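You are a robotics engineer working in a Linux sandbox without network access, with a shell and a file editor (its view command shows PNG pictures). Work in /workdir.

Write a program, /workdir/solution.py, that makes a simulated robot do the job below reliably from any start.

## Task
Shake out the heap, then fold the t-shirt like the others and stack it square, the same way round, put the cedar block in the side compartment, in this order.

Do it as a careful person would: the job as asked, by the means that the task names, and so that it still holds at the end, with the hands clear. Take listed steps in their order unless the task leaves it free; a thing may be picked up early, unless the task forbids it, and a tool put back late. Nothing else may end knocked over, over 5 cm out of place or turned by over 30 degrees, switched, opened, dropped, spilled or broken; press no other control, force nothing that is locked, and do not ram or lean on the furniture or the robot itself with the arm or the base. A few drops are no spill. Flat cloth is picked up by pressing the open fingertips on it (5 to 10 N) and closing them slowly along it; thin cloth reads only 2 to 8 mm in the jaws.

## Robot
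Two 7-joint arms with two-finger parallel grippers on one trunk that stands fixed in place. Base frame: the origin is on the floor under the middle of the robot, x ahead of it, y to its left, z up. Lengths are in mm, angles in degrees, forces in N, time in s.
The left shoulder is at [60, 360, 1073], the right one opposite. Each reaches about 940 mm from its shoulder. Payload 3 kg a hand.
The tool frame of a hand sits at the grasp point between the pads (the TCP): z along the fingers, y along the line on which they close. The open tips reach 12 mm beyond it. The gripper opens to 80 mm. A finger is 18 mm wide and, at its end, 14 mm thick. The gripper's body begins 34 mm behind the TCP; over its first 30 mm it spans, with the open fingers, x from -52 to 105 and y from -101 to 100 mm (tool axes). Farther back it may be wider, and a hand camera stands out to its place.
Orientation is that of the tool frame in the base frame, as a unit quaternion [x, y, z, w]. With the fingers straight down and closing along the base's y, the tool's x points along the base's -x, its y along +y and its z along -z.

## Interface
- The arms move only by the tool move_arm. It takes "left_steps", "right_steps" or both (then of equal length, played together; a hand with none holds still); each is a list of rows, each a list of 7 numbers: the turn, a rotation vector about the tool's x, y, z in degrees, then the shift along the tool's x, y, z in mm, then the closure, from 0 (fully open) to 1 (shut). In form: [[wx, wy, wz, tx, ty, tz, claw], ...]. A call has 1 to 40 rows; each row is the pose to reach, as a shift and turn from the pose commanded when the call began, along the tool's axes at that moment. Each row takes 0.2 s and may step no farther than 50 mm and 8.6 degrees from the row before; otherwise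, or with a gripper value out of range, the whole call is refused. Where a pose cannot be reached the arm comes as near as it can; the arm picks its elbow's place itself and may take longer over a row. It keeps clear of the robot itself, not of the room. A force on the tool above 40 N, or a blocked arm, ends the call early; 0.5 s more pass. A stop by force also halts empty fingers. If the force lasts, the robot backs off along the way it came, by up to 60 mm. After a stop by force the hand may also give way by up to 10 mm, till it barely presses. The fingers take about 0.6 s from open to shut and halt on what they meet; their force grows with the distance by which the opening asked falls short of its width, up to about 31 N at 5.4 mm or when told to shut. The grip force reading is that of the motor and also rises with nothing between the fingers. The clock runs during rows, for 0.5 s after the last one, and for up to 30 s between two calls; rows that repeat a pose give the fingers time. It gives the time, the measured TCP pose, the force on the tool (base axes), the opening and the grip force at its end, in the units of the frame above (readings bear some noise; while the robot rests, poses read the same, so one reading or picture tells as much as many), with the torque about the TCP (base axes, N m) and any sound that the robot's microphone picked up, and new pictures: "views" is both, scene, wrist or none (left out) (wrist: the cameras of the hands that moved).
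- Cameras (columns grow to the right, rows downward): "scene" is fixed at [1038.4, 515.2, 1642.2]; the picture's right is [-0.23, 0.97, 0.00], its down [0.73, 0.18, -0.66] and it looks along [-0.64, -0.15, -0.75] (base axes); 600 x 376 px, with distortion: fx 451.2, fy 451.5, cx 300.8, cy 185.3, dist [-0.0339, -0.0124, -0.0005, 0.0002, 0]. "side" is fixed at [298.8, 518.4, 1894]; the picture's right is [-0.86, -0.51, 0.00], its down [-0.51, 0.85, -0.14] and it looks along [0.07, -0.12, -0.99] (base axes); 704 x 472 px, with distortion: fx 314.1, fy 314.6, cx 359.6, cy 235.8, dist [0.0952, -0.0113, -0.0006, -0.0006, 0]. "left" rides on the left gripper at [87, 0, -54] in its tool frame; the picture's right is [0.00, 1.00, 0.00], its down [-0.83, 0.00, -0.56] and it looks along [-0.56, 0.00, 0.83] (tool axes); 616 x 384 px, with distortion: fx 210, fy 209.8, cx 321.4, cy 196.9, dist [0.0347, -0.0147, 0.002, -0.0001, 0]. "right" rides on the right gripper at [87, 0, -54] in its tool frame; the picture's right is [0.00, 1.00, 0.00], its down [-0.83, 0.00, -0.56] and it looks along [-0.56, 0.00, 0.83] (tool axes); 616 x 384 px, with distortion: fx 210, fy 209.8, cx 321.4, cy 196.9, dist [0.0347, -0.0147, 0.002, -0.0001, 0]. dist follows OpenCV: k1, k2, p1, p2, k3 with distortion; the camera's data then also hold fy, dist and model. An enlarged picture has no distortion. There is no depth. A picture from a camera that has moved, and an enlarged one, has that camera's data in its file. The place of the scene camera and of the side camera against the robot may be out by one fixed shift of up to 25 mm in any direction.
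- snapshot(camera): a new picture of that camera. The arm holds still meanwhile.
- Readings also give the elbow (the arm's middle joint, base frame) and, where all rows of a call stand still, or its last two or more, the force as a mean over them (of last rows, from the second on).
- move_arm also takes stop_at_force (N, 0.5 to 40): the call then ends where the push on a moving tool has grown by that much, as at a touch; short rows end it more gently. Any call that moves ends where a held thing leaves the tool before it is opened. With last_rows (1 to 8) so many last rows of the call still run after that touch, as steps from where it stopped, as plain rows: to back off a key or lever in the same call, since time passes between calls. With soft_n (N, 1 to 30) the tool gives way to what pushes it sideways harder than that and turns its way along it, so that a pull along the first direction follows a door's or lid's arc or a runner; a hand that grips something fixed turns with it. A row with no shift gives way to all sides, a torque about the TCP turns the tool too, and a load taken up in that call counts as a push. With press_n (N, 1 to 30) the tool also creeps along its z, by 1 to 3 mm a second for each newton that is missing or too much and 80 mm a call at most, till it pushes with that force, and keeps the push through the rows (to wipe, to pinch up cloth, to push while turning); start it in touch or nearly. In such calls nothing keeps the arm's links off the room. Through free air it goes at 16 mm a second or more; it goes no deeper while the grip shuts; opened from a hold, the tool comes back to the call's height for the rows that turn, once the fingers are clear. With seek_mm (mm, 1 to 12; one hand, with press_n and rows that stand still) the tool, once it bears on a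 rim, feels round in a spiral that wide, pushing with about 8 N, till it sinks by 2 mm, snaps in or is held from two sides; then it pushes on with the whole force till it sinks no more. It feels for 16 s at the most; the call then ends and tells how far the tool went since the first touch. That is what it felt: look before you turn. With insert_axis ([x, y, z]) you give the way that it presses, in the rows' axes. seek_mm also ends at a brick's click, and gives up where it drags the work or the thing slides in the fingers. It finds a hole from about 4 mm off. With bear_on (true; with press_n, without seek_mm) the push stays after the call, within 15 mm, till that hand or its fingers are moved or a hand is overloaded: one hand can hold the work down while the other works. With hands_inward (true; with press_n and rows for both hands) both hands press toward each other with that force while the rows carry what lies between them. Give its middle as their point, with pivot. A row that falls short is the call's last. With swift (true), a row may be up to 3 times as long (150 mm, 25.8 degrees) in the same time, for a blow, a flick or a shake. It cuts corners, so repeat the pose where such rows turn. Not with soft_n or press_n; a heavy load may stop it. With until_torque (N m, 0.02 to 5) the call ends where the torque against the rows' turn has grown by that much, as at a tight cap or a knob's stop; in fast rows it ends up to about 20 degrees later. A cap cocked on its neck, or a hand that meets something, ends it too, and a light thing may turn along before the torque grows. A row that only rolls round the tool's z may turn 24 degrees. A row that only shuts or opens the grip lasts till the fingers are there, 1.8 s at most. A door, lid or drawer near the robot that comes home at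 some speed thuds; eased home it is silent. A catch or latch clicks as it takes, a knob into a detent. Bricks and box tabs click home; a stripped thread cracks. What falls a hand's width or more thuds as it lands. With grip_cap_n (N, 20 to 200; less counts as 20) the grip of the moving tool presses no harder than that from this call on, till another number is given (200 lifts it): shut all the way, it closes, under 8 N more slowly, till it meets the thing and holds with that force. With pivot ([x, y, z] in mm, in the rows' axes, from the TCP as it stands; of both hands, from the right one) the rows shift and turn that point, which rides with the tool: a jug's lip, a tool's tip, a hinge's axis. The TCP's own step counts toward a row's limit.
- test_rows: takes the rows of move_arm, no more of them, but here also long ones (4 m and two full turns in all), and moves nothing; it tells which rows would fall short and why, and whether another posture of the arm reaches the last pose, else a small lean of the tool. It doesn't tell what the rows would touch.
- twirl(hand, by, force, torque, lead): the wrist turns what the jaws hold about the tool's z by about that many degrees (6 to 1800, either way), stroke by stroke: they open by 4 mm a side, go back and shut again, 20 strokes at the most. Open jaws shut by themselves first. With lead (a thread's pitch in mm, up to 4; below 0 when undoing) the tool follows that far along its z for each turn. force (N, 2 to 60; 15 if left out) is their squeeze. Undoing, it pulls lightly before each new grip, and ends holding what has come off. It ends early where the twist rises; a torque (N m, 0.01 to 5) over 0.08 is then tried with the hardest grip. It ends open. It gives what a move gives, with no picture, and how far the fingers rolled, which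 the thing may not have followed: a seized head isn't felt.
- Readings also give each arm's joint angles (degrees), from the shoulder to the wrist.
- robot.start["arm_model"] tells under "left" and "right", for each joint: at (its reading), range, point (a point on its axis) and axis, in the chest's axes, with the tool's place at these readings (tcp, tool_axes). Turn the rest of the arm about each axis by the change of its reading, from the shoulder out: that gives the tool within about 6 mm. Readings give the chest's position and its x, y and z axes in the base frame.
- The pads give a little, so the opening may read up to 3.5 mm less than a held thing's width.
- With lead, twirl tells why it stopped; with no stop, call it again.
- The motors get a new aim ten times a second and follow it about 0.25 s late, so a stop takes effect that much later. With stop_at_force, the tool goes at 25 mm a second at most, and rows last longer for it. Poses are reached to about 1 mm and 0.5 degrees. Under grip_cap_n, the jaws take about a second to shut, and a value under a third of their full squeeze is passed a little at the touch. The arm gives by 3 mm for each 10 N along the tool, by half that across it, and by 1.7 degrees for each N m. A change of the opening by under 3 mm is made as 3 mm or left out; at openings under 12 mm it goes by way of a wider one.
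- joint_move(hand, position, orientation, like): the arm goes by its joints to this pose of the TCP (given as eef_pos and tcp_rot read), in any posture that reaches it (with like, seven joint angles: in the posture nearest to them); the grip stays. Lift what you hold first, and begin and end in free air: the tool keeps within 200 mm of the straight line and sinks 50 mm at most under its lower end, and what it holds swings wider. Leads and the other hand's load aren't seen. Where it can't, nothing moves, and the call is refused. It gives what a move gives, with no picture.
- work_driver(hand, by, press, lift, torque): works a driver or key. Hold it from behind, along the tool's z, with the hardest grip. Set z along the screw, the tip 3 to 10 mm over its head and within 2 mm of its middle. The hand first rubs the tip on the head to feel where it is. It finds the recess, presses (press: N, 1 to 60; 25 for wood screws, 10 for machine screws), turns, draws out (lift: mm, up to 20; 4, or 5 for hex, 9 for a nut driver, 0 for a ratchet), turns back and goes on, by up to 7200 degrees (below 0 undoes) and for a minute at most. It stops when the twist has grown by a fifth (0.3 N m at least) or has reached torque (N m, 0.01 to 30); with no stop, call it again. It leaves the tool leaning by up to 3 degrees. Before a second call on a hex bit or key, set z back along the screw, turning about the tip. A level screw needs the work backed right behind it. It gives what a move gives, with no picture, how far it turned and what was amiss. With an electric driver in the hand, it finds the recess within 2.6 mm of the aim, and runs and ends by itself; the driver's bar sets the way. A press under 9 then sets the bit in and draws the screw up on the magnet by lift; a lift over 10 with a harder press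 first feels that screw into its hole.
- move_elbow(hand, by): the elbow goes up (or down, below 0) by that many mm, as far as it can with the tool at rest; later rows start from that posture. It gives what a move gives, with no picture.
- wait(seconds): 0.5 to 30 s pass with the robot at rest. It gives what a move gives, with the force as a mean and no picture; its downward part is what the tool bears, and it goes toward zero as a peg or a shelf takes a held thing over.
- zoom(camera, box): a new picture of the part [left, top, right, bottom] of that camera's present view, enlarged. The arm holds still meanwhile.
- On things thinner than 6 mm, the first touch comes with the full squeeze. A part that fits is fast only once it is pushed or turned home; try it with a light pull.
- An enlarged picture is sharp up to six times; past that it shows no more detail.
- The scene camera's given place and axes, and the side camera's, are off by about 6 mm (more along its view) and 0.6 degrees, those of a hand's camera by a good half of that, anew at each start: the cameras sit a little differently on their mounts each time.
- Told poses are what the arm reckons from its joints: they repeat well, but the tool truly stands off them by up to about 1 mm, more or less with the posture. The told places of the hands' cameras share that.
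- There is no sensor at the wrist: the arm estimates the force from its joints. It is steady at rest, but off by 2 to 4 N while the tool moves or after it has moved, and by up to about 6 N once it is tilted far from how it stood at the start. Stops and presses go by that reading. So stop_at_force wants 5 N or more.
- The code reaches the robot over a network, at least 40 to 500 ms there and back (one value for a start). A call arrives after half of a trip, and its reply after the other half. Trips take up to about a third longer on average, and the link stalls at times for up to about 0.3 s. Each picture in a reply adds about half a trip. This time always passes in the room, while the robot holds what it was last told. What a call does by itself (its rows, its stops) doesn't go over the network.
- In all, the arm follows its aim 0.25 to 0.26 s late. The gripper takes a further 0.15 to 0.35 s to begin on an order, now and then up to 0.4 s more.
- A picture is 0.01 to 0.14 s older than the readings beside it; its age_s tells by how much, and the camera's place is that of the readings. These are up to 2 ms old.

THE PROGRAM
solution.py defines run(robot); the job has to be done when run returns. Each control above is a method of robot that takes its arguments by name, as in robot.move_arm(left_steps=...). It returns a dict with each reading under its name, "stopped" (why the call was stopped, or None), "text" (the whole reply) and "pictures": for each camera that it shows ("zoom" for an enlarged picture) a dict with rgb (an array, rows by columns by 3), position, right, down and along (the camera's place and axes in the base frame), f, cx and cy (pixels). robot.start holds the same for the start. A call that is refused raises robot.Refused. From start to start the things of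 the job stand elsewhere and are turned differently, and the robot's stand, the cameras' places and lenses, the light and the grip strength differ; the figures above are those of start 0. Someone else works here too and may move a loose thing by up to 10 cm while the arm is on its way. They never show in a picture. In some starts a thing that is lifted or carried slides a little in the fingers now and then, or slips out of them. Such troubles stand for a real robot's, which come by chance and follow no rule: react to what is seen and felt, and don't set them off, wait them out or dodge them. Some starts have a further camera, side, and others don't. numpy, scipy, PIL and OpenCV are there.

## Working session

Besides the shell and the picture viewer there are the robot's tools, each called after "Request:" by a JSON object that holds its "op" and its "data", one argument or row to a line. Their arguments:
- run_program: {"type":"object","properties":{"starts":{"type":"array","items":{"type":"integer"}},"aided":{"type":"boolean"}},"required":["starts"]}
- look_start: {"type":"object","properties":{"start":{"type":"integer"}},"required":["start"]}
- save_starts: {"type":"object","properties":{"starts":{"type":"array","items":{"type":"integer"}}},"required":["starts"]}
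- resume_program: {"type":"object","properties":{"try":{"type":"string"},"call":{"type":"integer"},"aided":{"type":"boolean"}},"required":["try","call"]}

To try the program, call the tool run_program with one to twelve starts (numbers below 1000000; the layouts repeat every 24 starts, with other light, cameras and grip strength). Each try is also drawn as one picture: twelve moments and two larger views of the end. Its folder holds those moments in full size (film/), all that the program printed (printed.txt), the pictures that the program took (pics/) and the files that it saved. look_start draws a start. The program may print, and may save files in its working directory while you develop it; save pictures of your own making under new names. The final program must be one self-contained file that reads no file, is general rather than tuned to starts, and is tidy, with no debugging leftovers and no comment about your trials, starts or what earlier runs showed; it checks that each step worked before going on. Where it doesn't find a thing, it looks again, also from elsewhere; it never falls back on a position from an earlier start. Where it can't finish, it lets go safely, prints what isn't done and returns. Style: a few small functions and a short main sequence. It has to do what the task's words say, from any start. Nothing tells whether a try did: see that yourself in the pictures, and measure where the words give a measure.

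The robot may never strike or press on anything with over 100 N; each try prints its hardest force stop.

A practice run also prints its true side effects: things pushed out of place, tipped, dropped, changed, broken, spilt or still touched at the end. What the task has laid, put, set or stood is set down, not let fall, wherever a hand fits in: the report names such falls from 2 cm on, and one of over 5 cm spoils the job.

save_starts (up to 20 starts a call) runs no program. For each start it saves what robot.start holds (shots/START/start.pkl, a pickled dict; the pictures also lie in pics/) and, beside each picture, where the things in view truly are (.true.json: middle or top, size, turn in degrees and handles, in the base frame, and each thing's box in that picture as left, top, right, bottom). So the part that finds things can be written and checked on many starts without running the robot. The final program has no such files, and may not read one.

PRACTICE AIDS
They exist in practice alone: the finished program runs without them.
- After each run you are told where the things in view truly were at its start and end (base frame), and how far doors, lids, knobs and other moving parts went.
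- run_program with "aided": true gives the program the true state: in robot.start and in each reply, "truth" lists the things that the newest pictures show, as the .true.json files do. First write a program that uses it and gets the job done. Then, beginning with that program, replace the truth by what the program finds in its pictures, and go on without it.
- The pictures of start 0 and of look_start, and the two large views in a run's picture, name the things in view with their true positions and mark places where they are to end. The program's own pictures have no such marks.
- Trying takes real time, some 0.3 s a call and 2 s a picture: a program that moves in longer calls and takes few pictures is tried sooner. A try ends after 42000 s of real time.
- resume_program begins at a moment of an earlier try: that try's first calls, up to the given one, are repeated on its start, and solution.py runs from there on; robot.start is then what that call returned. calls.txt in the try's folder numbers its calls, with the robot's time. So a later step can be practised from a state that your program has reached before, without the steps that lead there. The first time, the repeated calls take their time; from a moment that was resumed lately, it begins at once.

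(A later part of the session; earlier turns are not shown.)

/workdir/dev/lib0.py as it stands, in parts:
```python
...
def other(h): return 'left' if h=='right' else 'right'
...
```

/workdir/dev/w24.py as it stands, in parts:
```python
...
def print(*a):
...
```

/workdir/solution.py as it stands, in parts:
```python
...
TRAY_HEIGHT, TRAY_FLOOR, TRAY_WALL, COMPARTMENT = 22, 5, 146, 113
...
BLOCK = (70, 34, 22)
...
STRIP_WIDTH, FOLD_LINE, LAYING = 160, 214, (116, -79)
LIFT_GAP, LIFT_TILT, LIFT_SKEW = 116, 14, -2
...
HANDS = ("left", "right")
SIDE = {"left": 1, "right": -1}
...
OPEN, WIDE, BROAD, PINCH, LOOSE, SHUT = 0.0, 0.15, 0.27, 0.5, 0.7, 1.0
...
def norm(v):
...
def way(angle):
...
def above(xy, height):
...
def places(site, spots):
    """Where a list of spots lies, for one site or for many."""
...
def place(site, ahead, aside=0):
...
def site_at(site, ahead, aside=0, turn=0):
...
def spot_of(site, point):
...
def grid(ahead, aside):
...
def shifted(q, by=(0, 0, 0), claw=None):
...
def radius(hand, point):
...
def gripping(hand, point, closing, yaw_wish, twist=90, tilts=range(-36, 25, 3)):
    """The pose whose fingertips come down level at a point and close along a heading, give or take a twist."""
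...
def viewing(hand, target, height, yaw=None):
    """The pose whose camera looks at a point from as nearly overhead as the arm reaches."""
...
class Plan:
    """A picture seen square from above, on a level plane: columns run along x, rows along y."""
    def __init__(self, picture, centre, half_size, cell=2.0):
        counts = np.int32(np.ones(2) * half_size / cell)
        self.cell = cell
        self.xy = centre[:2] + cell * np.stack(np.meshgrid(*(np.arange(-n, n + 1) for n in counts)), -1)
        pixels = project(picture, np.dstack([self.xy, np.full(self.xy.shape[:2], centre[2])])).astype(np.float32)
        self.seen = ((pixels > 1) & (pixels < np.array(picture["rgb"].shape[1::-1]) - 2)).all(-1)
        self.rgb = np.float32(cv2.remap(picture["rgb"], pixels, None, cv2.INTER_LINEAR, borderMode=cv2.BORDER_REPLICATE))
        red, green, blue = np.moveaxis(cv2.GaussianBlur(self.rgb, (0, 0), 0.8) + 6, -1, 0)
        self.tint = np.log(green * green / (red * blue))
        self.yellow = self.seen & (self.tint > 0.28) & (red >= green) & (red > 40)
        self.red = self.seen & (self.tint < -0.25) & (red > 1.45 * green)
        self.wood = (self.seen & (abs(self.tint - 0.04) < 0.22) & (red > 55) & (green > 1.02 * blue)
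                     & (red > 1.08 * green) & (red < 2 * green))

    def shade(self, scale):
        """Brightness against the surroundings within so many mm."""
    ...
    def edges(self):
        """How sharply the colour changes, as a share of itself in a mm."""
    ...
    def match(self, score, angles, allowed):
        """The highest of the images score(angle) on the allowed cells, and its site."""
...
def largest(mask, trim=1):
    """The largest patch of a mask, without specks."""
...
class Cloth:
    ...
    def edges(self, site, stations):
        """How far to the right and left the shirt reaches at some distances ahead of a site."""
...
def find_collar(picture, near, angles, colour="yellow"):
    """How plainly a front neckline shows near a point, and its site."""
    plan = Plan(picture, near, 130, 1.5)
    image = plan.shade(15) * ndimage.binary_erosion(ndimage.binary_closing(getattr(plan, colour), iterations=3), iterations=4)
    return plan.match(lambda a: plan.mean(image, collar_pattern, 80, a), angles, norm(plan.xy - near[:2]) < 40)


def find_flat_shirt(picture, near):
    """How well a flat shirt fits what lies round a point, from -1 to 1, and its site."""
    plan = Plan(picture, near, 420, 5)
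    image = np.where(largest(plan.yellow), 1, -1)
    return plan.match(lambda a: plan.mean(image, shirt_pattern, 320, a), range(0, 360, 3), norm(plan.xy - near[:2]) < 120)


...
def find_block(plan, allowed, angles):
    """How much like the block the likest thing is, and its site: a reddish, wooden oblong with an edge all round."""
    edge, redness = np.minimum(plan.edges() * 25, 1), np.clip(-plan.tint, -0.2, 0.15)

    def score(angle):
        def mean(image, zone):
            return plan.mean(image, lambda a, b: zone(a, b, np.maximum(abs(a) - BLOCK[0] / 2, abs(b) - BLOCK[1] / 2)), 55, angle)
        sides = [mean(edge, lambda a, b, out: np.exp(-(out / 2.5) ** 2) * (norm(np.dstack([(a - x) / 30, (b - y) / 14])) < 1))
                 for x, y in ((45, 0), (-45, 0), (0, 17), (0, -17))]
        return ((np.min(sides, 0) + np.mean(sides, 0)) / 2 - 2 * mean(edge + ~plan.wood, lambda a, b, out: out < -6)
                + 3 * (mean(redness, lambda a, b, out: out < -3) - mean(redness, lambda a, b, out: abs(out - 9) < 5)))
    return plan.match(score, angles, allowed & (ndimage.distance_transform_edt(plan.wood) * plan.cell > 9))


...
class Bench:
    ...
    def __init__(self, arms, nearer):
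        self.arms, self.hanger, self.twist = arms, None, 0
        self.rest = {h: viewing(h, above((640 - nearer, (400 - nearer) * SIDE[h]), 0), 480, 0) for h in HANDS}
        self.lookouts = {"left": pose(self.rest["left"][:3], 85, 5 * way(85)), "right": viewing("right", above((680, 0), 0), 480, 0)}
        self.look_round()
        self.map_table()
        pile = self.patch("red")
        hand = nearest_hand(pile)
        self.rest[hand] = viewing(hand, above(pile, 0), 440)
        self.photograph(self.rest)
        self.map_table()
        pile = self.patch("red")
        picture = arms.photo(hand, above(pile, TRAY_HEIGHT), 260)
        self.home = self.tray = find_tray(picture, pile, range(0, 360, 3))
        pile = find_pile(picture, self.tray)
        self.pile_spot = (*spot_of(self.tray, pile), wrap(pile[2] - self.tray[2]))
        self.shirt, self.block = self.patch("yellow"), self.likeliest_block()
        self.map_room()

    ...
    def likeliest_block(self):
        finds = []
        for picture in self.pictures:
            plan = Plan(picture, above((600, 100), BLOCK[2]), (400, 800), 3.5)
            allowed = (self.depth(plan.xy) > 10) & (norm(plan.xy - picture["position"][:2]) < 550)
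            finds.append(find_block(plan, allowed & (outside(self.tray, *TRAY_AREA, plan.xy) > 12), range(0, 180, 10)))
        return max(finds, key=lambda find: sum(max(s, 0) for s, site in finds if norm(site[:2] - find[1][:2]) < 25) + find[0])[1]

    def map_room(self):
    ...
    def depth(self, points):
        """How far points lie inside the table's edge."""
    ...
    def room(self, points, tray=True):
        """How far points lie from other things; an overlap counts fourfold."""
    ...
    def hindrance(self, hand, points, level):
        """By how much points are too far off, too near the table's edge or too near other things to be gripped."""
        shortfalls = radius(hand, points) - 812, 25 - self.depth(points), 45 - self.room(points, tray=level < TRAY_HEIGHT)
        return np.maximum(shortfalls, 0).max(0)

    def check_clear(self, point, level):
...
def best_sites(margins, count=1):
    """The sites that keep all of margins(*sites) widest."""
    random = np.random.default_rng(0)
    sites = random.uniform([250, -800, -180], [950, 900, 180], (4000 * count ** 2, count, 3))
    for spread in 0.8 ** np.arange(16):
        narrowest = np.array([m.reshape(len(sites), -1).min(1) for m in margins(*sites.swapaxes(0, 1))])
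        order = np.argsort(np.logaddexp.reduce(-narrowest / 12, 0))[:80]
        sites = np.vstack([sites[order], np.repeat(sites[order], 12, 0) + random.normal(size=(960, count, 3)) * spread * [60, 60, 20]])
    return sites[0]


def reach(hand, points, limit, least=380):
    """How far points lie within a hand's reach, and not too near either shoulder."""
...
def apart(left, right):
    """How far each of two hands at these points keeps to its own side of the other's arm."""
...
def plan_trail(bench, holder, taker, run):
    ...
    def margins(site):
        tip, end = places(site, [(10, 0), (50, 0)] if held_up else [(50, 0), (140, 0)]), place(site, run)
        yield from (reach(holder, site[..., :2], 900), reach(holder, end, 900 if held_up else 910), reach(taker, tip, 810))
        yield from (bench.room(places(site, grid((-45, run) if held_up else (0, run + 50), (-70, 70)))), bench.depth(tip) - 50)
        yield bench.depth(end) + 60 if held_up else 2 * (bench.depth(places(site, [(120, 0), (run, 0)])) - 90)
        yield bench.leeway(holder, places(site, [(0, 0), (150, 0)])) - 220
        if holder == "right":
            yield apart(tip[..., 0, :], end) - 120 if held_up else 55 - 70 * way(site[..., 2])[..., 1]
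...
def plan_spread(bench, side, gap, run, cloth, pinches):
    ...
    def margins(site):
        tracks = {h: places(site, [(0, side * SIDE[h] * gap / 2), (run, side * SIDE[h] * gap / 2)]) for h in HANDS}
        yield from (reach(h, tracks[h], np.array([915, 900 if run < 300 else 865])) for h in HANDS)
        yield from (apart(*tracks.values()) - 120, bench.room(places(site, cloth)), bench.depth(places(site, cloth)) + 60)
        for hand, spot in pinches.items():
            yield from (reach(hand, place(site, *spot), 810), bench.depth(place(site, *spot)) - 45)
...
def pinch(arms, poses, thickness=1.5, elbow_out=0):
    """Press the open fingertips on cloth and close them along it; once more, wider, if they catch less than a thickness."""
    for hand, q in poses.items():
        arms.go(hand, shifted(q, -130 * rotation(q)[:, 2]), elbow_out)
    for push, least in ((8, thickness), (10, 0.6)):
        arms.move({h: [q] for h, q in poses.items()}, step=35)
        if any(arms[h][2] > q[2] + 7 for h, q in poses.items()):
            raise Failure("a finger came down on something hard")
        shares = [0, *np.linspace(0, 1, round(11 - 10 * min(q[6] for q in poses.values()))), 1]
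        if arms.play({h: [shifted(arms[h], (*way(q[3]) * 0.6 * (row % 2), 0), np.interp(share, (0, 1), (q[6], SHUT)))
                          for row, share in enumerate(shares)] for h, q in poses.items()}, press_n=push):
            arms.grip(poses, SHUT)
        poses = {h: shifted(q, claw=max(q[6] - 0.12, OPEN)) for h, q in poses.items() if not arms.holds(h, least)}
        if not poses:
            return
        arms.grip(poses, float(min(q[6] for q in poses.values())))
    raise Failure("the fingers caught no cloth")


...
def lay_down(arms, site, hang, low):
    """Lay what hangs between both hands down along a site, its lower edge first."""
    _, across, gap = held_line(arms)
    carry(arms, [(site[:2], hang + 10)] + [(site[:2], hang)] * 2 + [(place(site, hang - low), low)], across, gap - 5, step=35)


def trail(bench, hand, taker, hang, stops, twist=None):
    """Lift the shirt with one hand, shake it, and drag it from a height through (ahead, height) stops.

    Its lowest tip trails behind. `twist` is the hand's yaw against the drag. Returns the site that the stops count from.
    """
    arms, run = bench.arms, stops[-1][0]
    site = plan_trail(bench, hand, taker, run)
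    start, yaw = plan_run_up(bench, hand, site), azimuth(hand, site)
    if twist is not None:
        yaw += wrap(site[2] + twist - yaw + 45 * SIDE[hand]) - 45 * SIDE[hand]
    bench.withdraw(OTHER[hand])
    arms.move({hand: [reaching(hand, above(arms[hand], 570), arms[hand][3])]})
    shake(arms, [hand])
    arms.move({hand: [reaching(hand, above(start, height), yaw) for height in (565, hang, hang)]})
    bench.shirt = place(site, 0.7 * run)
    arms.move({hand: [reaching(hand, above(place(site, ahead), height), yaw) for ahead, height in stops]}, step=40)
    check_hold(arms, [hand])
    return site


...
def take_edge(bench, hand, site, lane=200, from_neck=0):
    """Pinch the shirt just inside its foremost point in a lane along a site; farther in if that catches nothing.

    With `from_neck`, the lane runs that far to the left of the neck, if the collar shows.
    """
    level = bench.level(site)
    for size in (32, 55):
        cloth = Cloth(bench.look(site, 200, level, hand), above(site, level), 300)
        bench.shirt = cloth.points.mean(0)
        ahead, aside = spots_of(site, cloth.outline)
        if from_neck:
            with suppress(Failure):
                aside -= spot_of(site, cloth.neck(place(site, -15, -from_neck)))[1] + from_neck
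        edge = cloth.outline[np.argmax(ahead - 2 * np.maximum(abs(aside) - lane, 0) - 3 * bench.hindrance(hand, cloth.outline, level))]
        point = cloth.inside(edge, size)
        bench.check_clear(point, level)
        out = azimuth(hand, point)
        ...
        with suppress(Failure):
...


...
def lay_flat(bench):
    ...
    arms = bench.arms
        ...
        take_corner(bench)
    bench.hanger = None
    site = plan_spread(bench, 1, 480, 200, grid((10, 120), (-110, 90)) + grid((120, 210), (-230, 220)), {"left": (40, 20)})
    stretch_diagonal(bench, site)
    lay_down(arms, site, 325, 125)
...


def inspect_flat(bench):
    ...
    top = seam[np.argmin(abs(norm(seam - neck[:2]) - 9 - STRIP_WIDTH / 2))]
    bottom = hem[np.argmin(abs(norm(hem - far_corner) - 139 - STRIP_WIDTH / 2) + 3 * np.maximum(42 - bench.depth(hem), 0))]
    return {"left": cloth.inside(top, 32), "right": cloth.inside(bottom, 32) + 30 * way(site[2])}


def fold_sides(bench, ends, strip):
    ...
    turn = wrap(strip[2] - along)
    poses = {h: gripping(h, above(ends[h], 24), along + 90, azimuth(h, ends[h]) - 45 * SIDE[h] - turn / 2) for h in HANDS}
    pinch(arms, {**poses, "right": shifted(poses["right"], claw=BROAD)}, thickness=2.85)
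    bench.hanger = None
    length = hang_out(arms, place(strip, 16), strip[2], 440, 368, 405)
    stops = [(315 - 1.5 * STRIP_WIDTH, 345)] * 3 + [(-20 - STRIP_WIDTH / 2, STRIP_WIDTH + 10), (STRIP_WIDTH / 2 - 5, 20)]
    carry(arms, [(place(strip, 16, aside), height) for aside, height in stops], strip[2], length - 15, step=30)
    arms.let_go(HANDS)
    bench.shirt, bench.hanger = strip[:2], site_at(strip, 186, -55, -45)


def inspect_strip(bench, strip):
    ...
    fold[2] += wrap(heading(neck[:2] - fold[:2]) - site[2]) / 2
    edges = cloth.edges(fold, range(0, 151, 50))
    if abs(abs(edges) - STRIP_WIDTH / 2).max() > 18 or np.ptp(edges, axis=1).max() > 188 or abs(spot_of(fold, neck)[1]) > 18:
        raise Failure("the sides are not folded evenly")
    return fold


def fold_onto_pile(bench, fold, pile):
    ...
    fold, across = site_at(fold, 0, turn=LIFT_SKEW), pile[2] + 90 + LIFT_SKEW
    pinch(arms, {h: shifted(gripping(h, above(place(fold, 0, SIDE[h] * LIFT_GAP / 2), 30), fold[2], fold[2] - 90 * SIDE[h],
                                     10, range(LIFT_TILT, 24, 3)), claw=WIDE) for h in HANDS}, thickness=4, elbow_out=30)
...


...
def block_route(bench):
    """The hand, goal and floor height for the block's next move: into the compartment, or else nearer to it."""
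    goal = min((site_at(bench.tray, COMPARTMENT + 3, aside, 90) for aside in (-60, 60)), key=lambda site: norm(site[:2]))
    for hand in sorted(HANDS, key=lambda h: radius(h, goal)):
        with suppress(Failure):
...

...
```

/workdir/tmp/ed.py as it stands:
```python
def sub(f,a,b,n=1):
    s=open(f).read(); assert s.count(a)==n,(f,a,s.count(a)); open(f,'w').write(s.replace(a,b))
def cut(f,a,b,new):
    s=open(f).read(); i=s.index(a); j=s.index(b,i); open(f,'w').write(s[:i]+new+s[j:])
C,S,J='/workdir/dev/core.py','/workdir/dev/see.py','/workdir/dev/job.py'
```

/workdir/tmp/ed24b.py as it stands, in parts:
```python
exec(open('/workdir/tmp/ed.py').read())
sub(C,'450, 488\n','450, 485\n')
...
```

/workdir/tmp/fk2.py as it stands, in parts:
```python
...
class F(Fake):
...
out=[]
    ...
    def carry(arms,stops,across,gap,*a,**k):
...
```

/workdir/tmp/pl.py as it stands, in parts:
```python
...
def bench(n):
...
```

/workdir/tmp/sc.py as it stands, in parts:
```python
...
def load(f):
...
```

```bash
cd /workdir; cp solution.py tmp/before_wrap.py; python3 - <<'E'
exec(open('/workdir/tmp/ed.py').read())
sub(S,'''        self.rgb = np.float32(cv2.remap(picture["rgb"], pixels, None, cv2.INTER_LINEAR, borderMode=cv2.BORDER_REPLICATE))
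''','''        self.rgb = np.float32(cv2.remap(picture["rgb"], pixels, None, cv2.INTER_LINEAR,
                                        borderMode=cv2.BORDER_REPLICATE))
''')
sub(S,'''    image = plan.shade(15) * ndimage.binary_erosion(ndimage.binary_closing(getattr(plan, colour), iterations=3), iterations=4)
''','''    cloth = ndimage.binary_closing(getattr(plan, colour), iterations=3)
    image = plan.shade(15) * ndimage.binary_erosion(cloth, iterations=4)
''')
sub(S,'''    image = np.where(largest(plan.yellow), 1, -1)
    return plan.match(lambda a: plan.mean(image, shirt_pattern, 320, a), range(0, 360, 3), norm(plan.xy - near[:2]) < 120)
''','''    image, allowed = np.where(largest(plan.yellow), 1, -1), norm(plan.xy - near[:2]) < 120
    return plan.match(lambda a: plan.mean(image, shirt_pattern, 320, a), range(0, 360, 3), allowed)
''')
cut(S,'    def score(angle):\n        def mean(image, zone):','        return ((np.min(sides, 0)','''    def out(a, b):
        return np.maximum(abs(a) - BLOCK[0] / 2, abs(b) - BLOCK[1] / 2)

    def side(x, y):
        return lambda a, b: np.exp(-(out(a, b) / 2.5) ** 2) * (np.hypot((a - x) / 30, (b - y) / 14) < 1)

    def score(angle):
        def mean(image, zone):
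            return plan.mean(image, zone, 55, angle)
        sides = [mean(edge, side(x, y)) for x, y in ((45, 0), (-45, 0), (0, 17), (0, -17))]
''')
cut(S,'        return ((np.min(sides, 0)','    return plan.match(score, angles','''        redder = mean(redness, lambda a, b: out(a, b) < -3) - mean(redness, lambda a, b: abs(out(a, b) - 9) < 5)
        uneven = mean(edge + ~plan.wood, lambda a, b: out(a, b) < -6)
        return (np.min(sides, 0) + np.mean(sides, 0)) / 2 - 2 * uneven + 3 * redder
''')
sub(J,'''5 * way(85)), "right": viewing(''','''5 * way(85)),
                         "right": viewing(''')
sub(J,'''        return max(finds, key=lambda find: sum(max(s, 0) for s, site in finds if norm(site[:2] - find[1][:2]) < 25) + find[0])[1]
''','''        support = [score + sum(max(s, 0) for s, other in finds if norm(other[:2] - site[:2]) < 25)
                   for score, site in finds]
        return finds[np.argmax(support)][1]
''')
sub(J,'''        shortfalls = radius(hand, points) - 812, 25 - self.depth(points), 45 - self.room(points, tray=level < TRAY_HEIGHT)
        return np.maximum(shortfalls, 0).max(0)
''','''        room = self.room(points, tray=level < TRAY_HEIGHT)
        return np.maximum((radius(hand, points) - 812, 25 - self.depth(points), 45 - room), 0).max(0)
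''')
sub(J,'''        sites = np.vstack([sites[order], np.repeat(sites[order], 12, 0) + random.normal(size=(960, count, 3)) * spread * [60, 60, 20]])
''','''        scatter = random.normal(size=(960, count, 3)) * spread * [60, 60, 20]
        sites = np.vstack([sites[order], np.repeat(sites[order], 12, 0) + scatter])
''')
sub(J,'''        yield from (reach(holder, site[..., :2], 900), reach(holder, end, 900 if held_up else 910), reach(taker, tip, 810))
        yield from (bench.room(places(site, grid((-45, run) if held_up else (0, run + 50), (-70, 70)))), bench.depth(tip) - 50)
''','''        lane = places(site, grid((-45, run) if held_up else (0, run + 50), (-70, 70)))
        yield from (reach(holder, site[..., :2], 900), reach(holder, end, 900 if held_up else 910))
        yield from (reach(taker, tip, 810), bench.room(lane), bench.depth(tip) - 50)
''')
sub(J,'''        yield from (apart(*tracks.values()) - 120, bench.room(places(site, cloth)), bench.depth(places(site, cloth)) + 60)
''','''        yield apart(*tracks.values()) - 120
        yield from (bench.room(places(site, cloth)), bench.depth(places(site, cloth)) + 60)
''')
sub(J,'''along it; once more, wider, if they catch less than a thickness."""''','''along it; again, wider, if they catch under a thickness."""''')
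sub(J,'''    carry(arms, [(site[:2], hang + 10)] + [(site[:2], hang)] * 2 + [(place(site, hang - low), low)], across, gap - 5, step=35)
''','''    stops = [(site[:2], hang + 10)] + [(site[:2], hang)] * 2 + [(place(site, hang - low), low)]
    carry(arms, stops, across, gap - 5, step=35)
''')
sub(J,'''Returns the site that the stops count from.''','''Returns the site of the stops.''')
sub(J,'''        edge = cloth.outline[np.argmax(ahead - 2 * np.maximum(abs(aside) - lane, 0) - 3 * bench.hindrance(hand, cloth.outline, level))]
''','''        hindrance = bench.hindrance(hand, cloth.outline, level)
        edge = cloth.outline[np.argmax(ahead - 2 * np.maximum(abs(aside) - lane, 0) - 3 * hindrance)]
''')
sub(J,'''grid((120, 210), (-230, 220)), {"left": (40, 20)})''','''grid((120, 210), (-230, 220)),
                       {"left": (40, 20)})''')
sub(J,'''    bottom = hem[np.argmin(abs(norm(hem - far_corner) - 139 - STRIP_WIDTH / 2) + 3 * np.maximum(42 - bench.depth(hem), 0))]
''','''    too_near_the_edge = np.maximum(42 - bench.depth(hem), 0)
    bottom = hem[np.argmin(abs(norm(hem - far_corner) - 139 - STRIP_WIDTH / 2) + 3 * too_near_the_edge)]
''')
sub(J,''' - 45 * SIDE[h] - turn / 2) for h in HANDS}''',''' - 45 * SIDE[h] - turn / 2)
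             for h in HANDS}''')
sub(J,'''    stops = [(315 - 1.5 * STRIP_WIDTH, 345)] * 3 + [(-20 - STRIP_WIDTH / 2, STRIP_WIDTH + 10), (STRIP_WIDTH / 2 - 5, 20)]
''','''    stops = [(315 - 1.5 * STRIP_WIDTH, 345)] * 3
    stops += [(-20 - STRIP_WIDTH / 2, STRIP_WIDTH + 10), (STRIP_WIDTH / 2 - 5, 20)]
''')
sub(J,'''    edges = cloth.edges(fold, range(0, 151, 50))
    if abs(abs(edges) - STRIP_WIDTH / 2).max() > 18 or np.ptp(edges, axis=1).max() > 188 or abs(spot_of(fold, neck)[1]) > 18:
''','''    edges, collar = cloth.edges(fold, range(0, 151, 50)), spot_of(fold, neck)[1]
    if abs(abs(edges) - STRIP_WIDTH / 2).max() > 18 or np.ptp(edges, axis=1).max() > 188 or abs(collar) > 18:
''')
cut(J,'    pinch(arms, {h: shifted(gripping(h, above(place(fold, 0, SIDE[h] * LIFT_GAP','    bench.hanger = None\n    here, now, gap','''    poses = {h: gripping(h, above(place(fold, 0, SIDE[h] * LIFT_GAP / 2), 30), fold[2], fold[2] - 90 * SIDE[h],
                         twist=10, tilts=range(LIFT_TILT, 24, 3)) for h in HANDS}
    pinch(arms, {h: shifted(q, claw=WIDE) for h, q in poses.items()}, thickness=4, elbow_out=30)
''')
sub(J,'''    goal = min((site_at(bench.tray, COMPARTMENT + 3, aside, 90) for aside in (-60, 60)), key=lambda site: norm(site[:2]))
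''','''    ends = [site_at(bench.tray, COMPARTMENT + 3, aside, 90) for aside in (-60, 60)]
    goal = min(ends, key=lambda site: norm(site[:2]))
''')
E
python3 final.py; awk 'length>120' solution.py; sed -n '/^def find_block/,/^# ---/p' solution.py; TAUT=470,470,420,500 python3 tmp/fk2.py 97 101 104 96 2>&1 | tail -30 | cut -c1-220
cat > tmp/eq.py <<'E'
import sys,glob,pickle,re,numpy as np; sys.path[:0]=['/workdir','/workdir/tmp']
import solution as A, before_wrap as B
n=0
for d in sorted(glob.glob('/workdir/runs/023_start*')):
    z=None
    for l in open(d+'/log.txt'):
        m=re.match(r'  #(\d+) (zoom|snapshot)',l)
        if m: z=int(m[1])
        if l.startswith(('block ','flat ')):
            pic=list(pickle.load(open(glob.glob(f'{d}/{z:03d}_*.pkl')[0],'rb'))['pictures'].values())[0]
            c=np.array(l.split('[')[1].split(']')[0].split(),float); r=[]
            for M in (A,B):
                if l[0]=='b':
                    p=M.Plan(pic,M.above(c,22),120,1.5); r.append(M.find_block(p,p.seen,range(0,180,9)))
                else: r.append(M.find_flat_shirt(pic,M.above(c,6))+M.find_collar(pic,M.above(M.place(c,200),6),[c[2]]))
            assert all(np.allclose(x,y,atol=1e-5) for x,y in zip(*r)),(d,z,r); n+=1
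print('same',n)
E
python3 tmp/eq.py 2>&1 | tail -3
```

```text
def find_block(plan, allowed, angles):
    """How much like the block the likest thing is, and its site: a reddish, wooden oblong with an edge all round."""
    edge, redness = np.minimum(plan.edges() * 25, 1), np.clip(-plan.tint, -0.2, 0.15)

    def out(a, b):
        return np.maximum(abs(a) - BLOCK[0] / 2, abs(b) - BLOCK[1] / 2)

    def side(x, y):
        return lambda a, b: np.exp(-(out(a, b) / 2.5) ** 2) * (np.hypot((a - x) / 30, (b - y) / 14) < 1)

    def score(angle):
        def mean(image, zone):
            return plan.mean(image, zone, 55, angle)
        sides = [mean(edge, side(x, y)) for x, y in ((45, 0), (-45, 0), (0, 17), (0, -17))]
        redder = mean(redness, lambda a, b: out(a, b) < -3) - mean(redness, lambda a, b: abs(out(a, b) - 9) < 5)
        uneven = mean(edge + ~plan.wood, lambda a, b: out(a, b) < -6)
        return (np.min(sides, 0) + np.mean(sides, 0)) / 2 - 2 * uneven + 3 * redder
    return plan.match(score, angles, allowed & (ndimage.distance_transform_edt(plan.wood) * plan.cell > 9))


# ---------------------------------------------------------------- the table
Beginning the shirt again: the hands did not get opposite corners.
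97 A sim 305 cpu 27 worst [ 716  114 -134   75]
route ('left', array([587.16699591, 438.43382418, 371.5       ]), 5)
Beginning the shirt again: the hands did not get opposite corners.
101 C sim 312 cpu 22 worst [ 707  114 -166   92]
route ('left', array([746.40211816, 511.92684691, 371.        ]), 5)
Beginning the shirt again: the hands did not get opposite corners.
104 B sim 320 cpu 28 worst [ 705  114 -129   99]
route ('left', array([560.21445616, 752.8363025 , 359.        ]), 5)
Beginning the shirt again: the hands did not get opposite corners.
96 I sim 325 cpu 28 worst [ 710  114 -193   96]
route ('left', array([133.49940713, 755.25401758, 410.5       ]), 5)
same 33
```

```bash
cd /workdir; grep -c "note\|truth\|Spy\|open(" solution.py; tail -22 solution.py; cp solution.py dev/final_026.py; ls runs | sed 's/.*start//' | sort -n | uniq | tail -5
```

```text
0
# ---------------------------------------------------------------- the job

def clear_hands(bench):
    bench.arms.grip(HANDS, OPEN)
    for hand in HANDS:
        bench.withdraw(hand)


def run(robot):
    try:
        bench = study_table(Arms(robot))
    except Exception as failure:
        print(f"Nothing is done: {failure}.")
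        return
    for step, undone in ((stack_shirt, "The t-shirt is not folded and stacked neatly"),
                         (tidy_up, "The tray is not back in its place"),
                         (stow_block, "The cedar block is not in the side compartment"),
                         (clear_hands, "The hands are not clear")):
        try:
            step(bench)
        except Exception as failure:
            print(f"{undone}: {failure}.")
227
228
230
231
239
```

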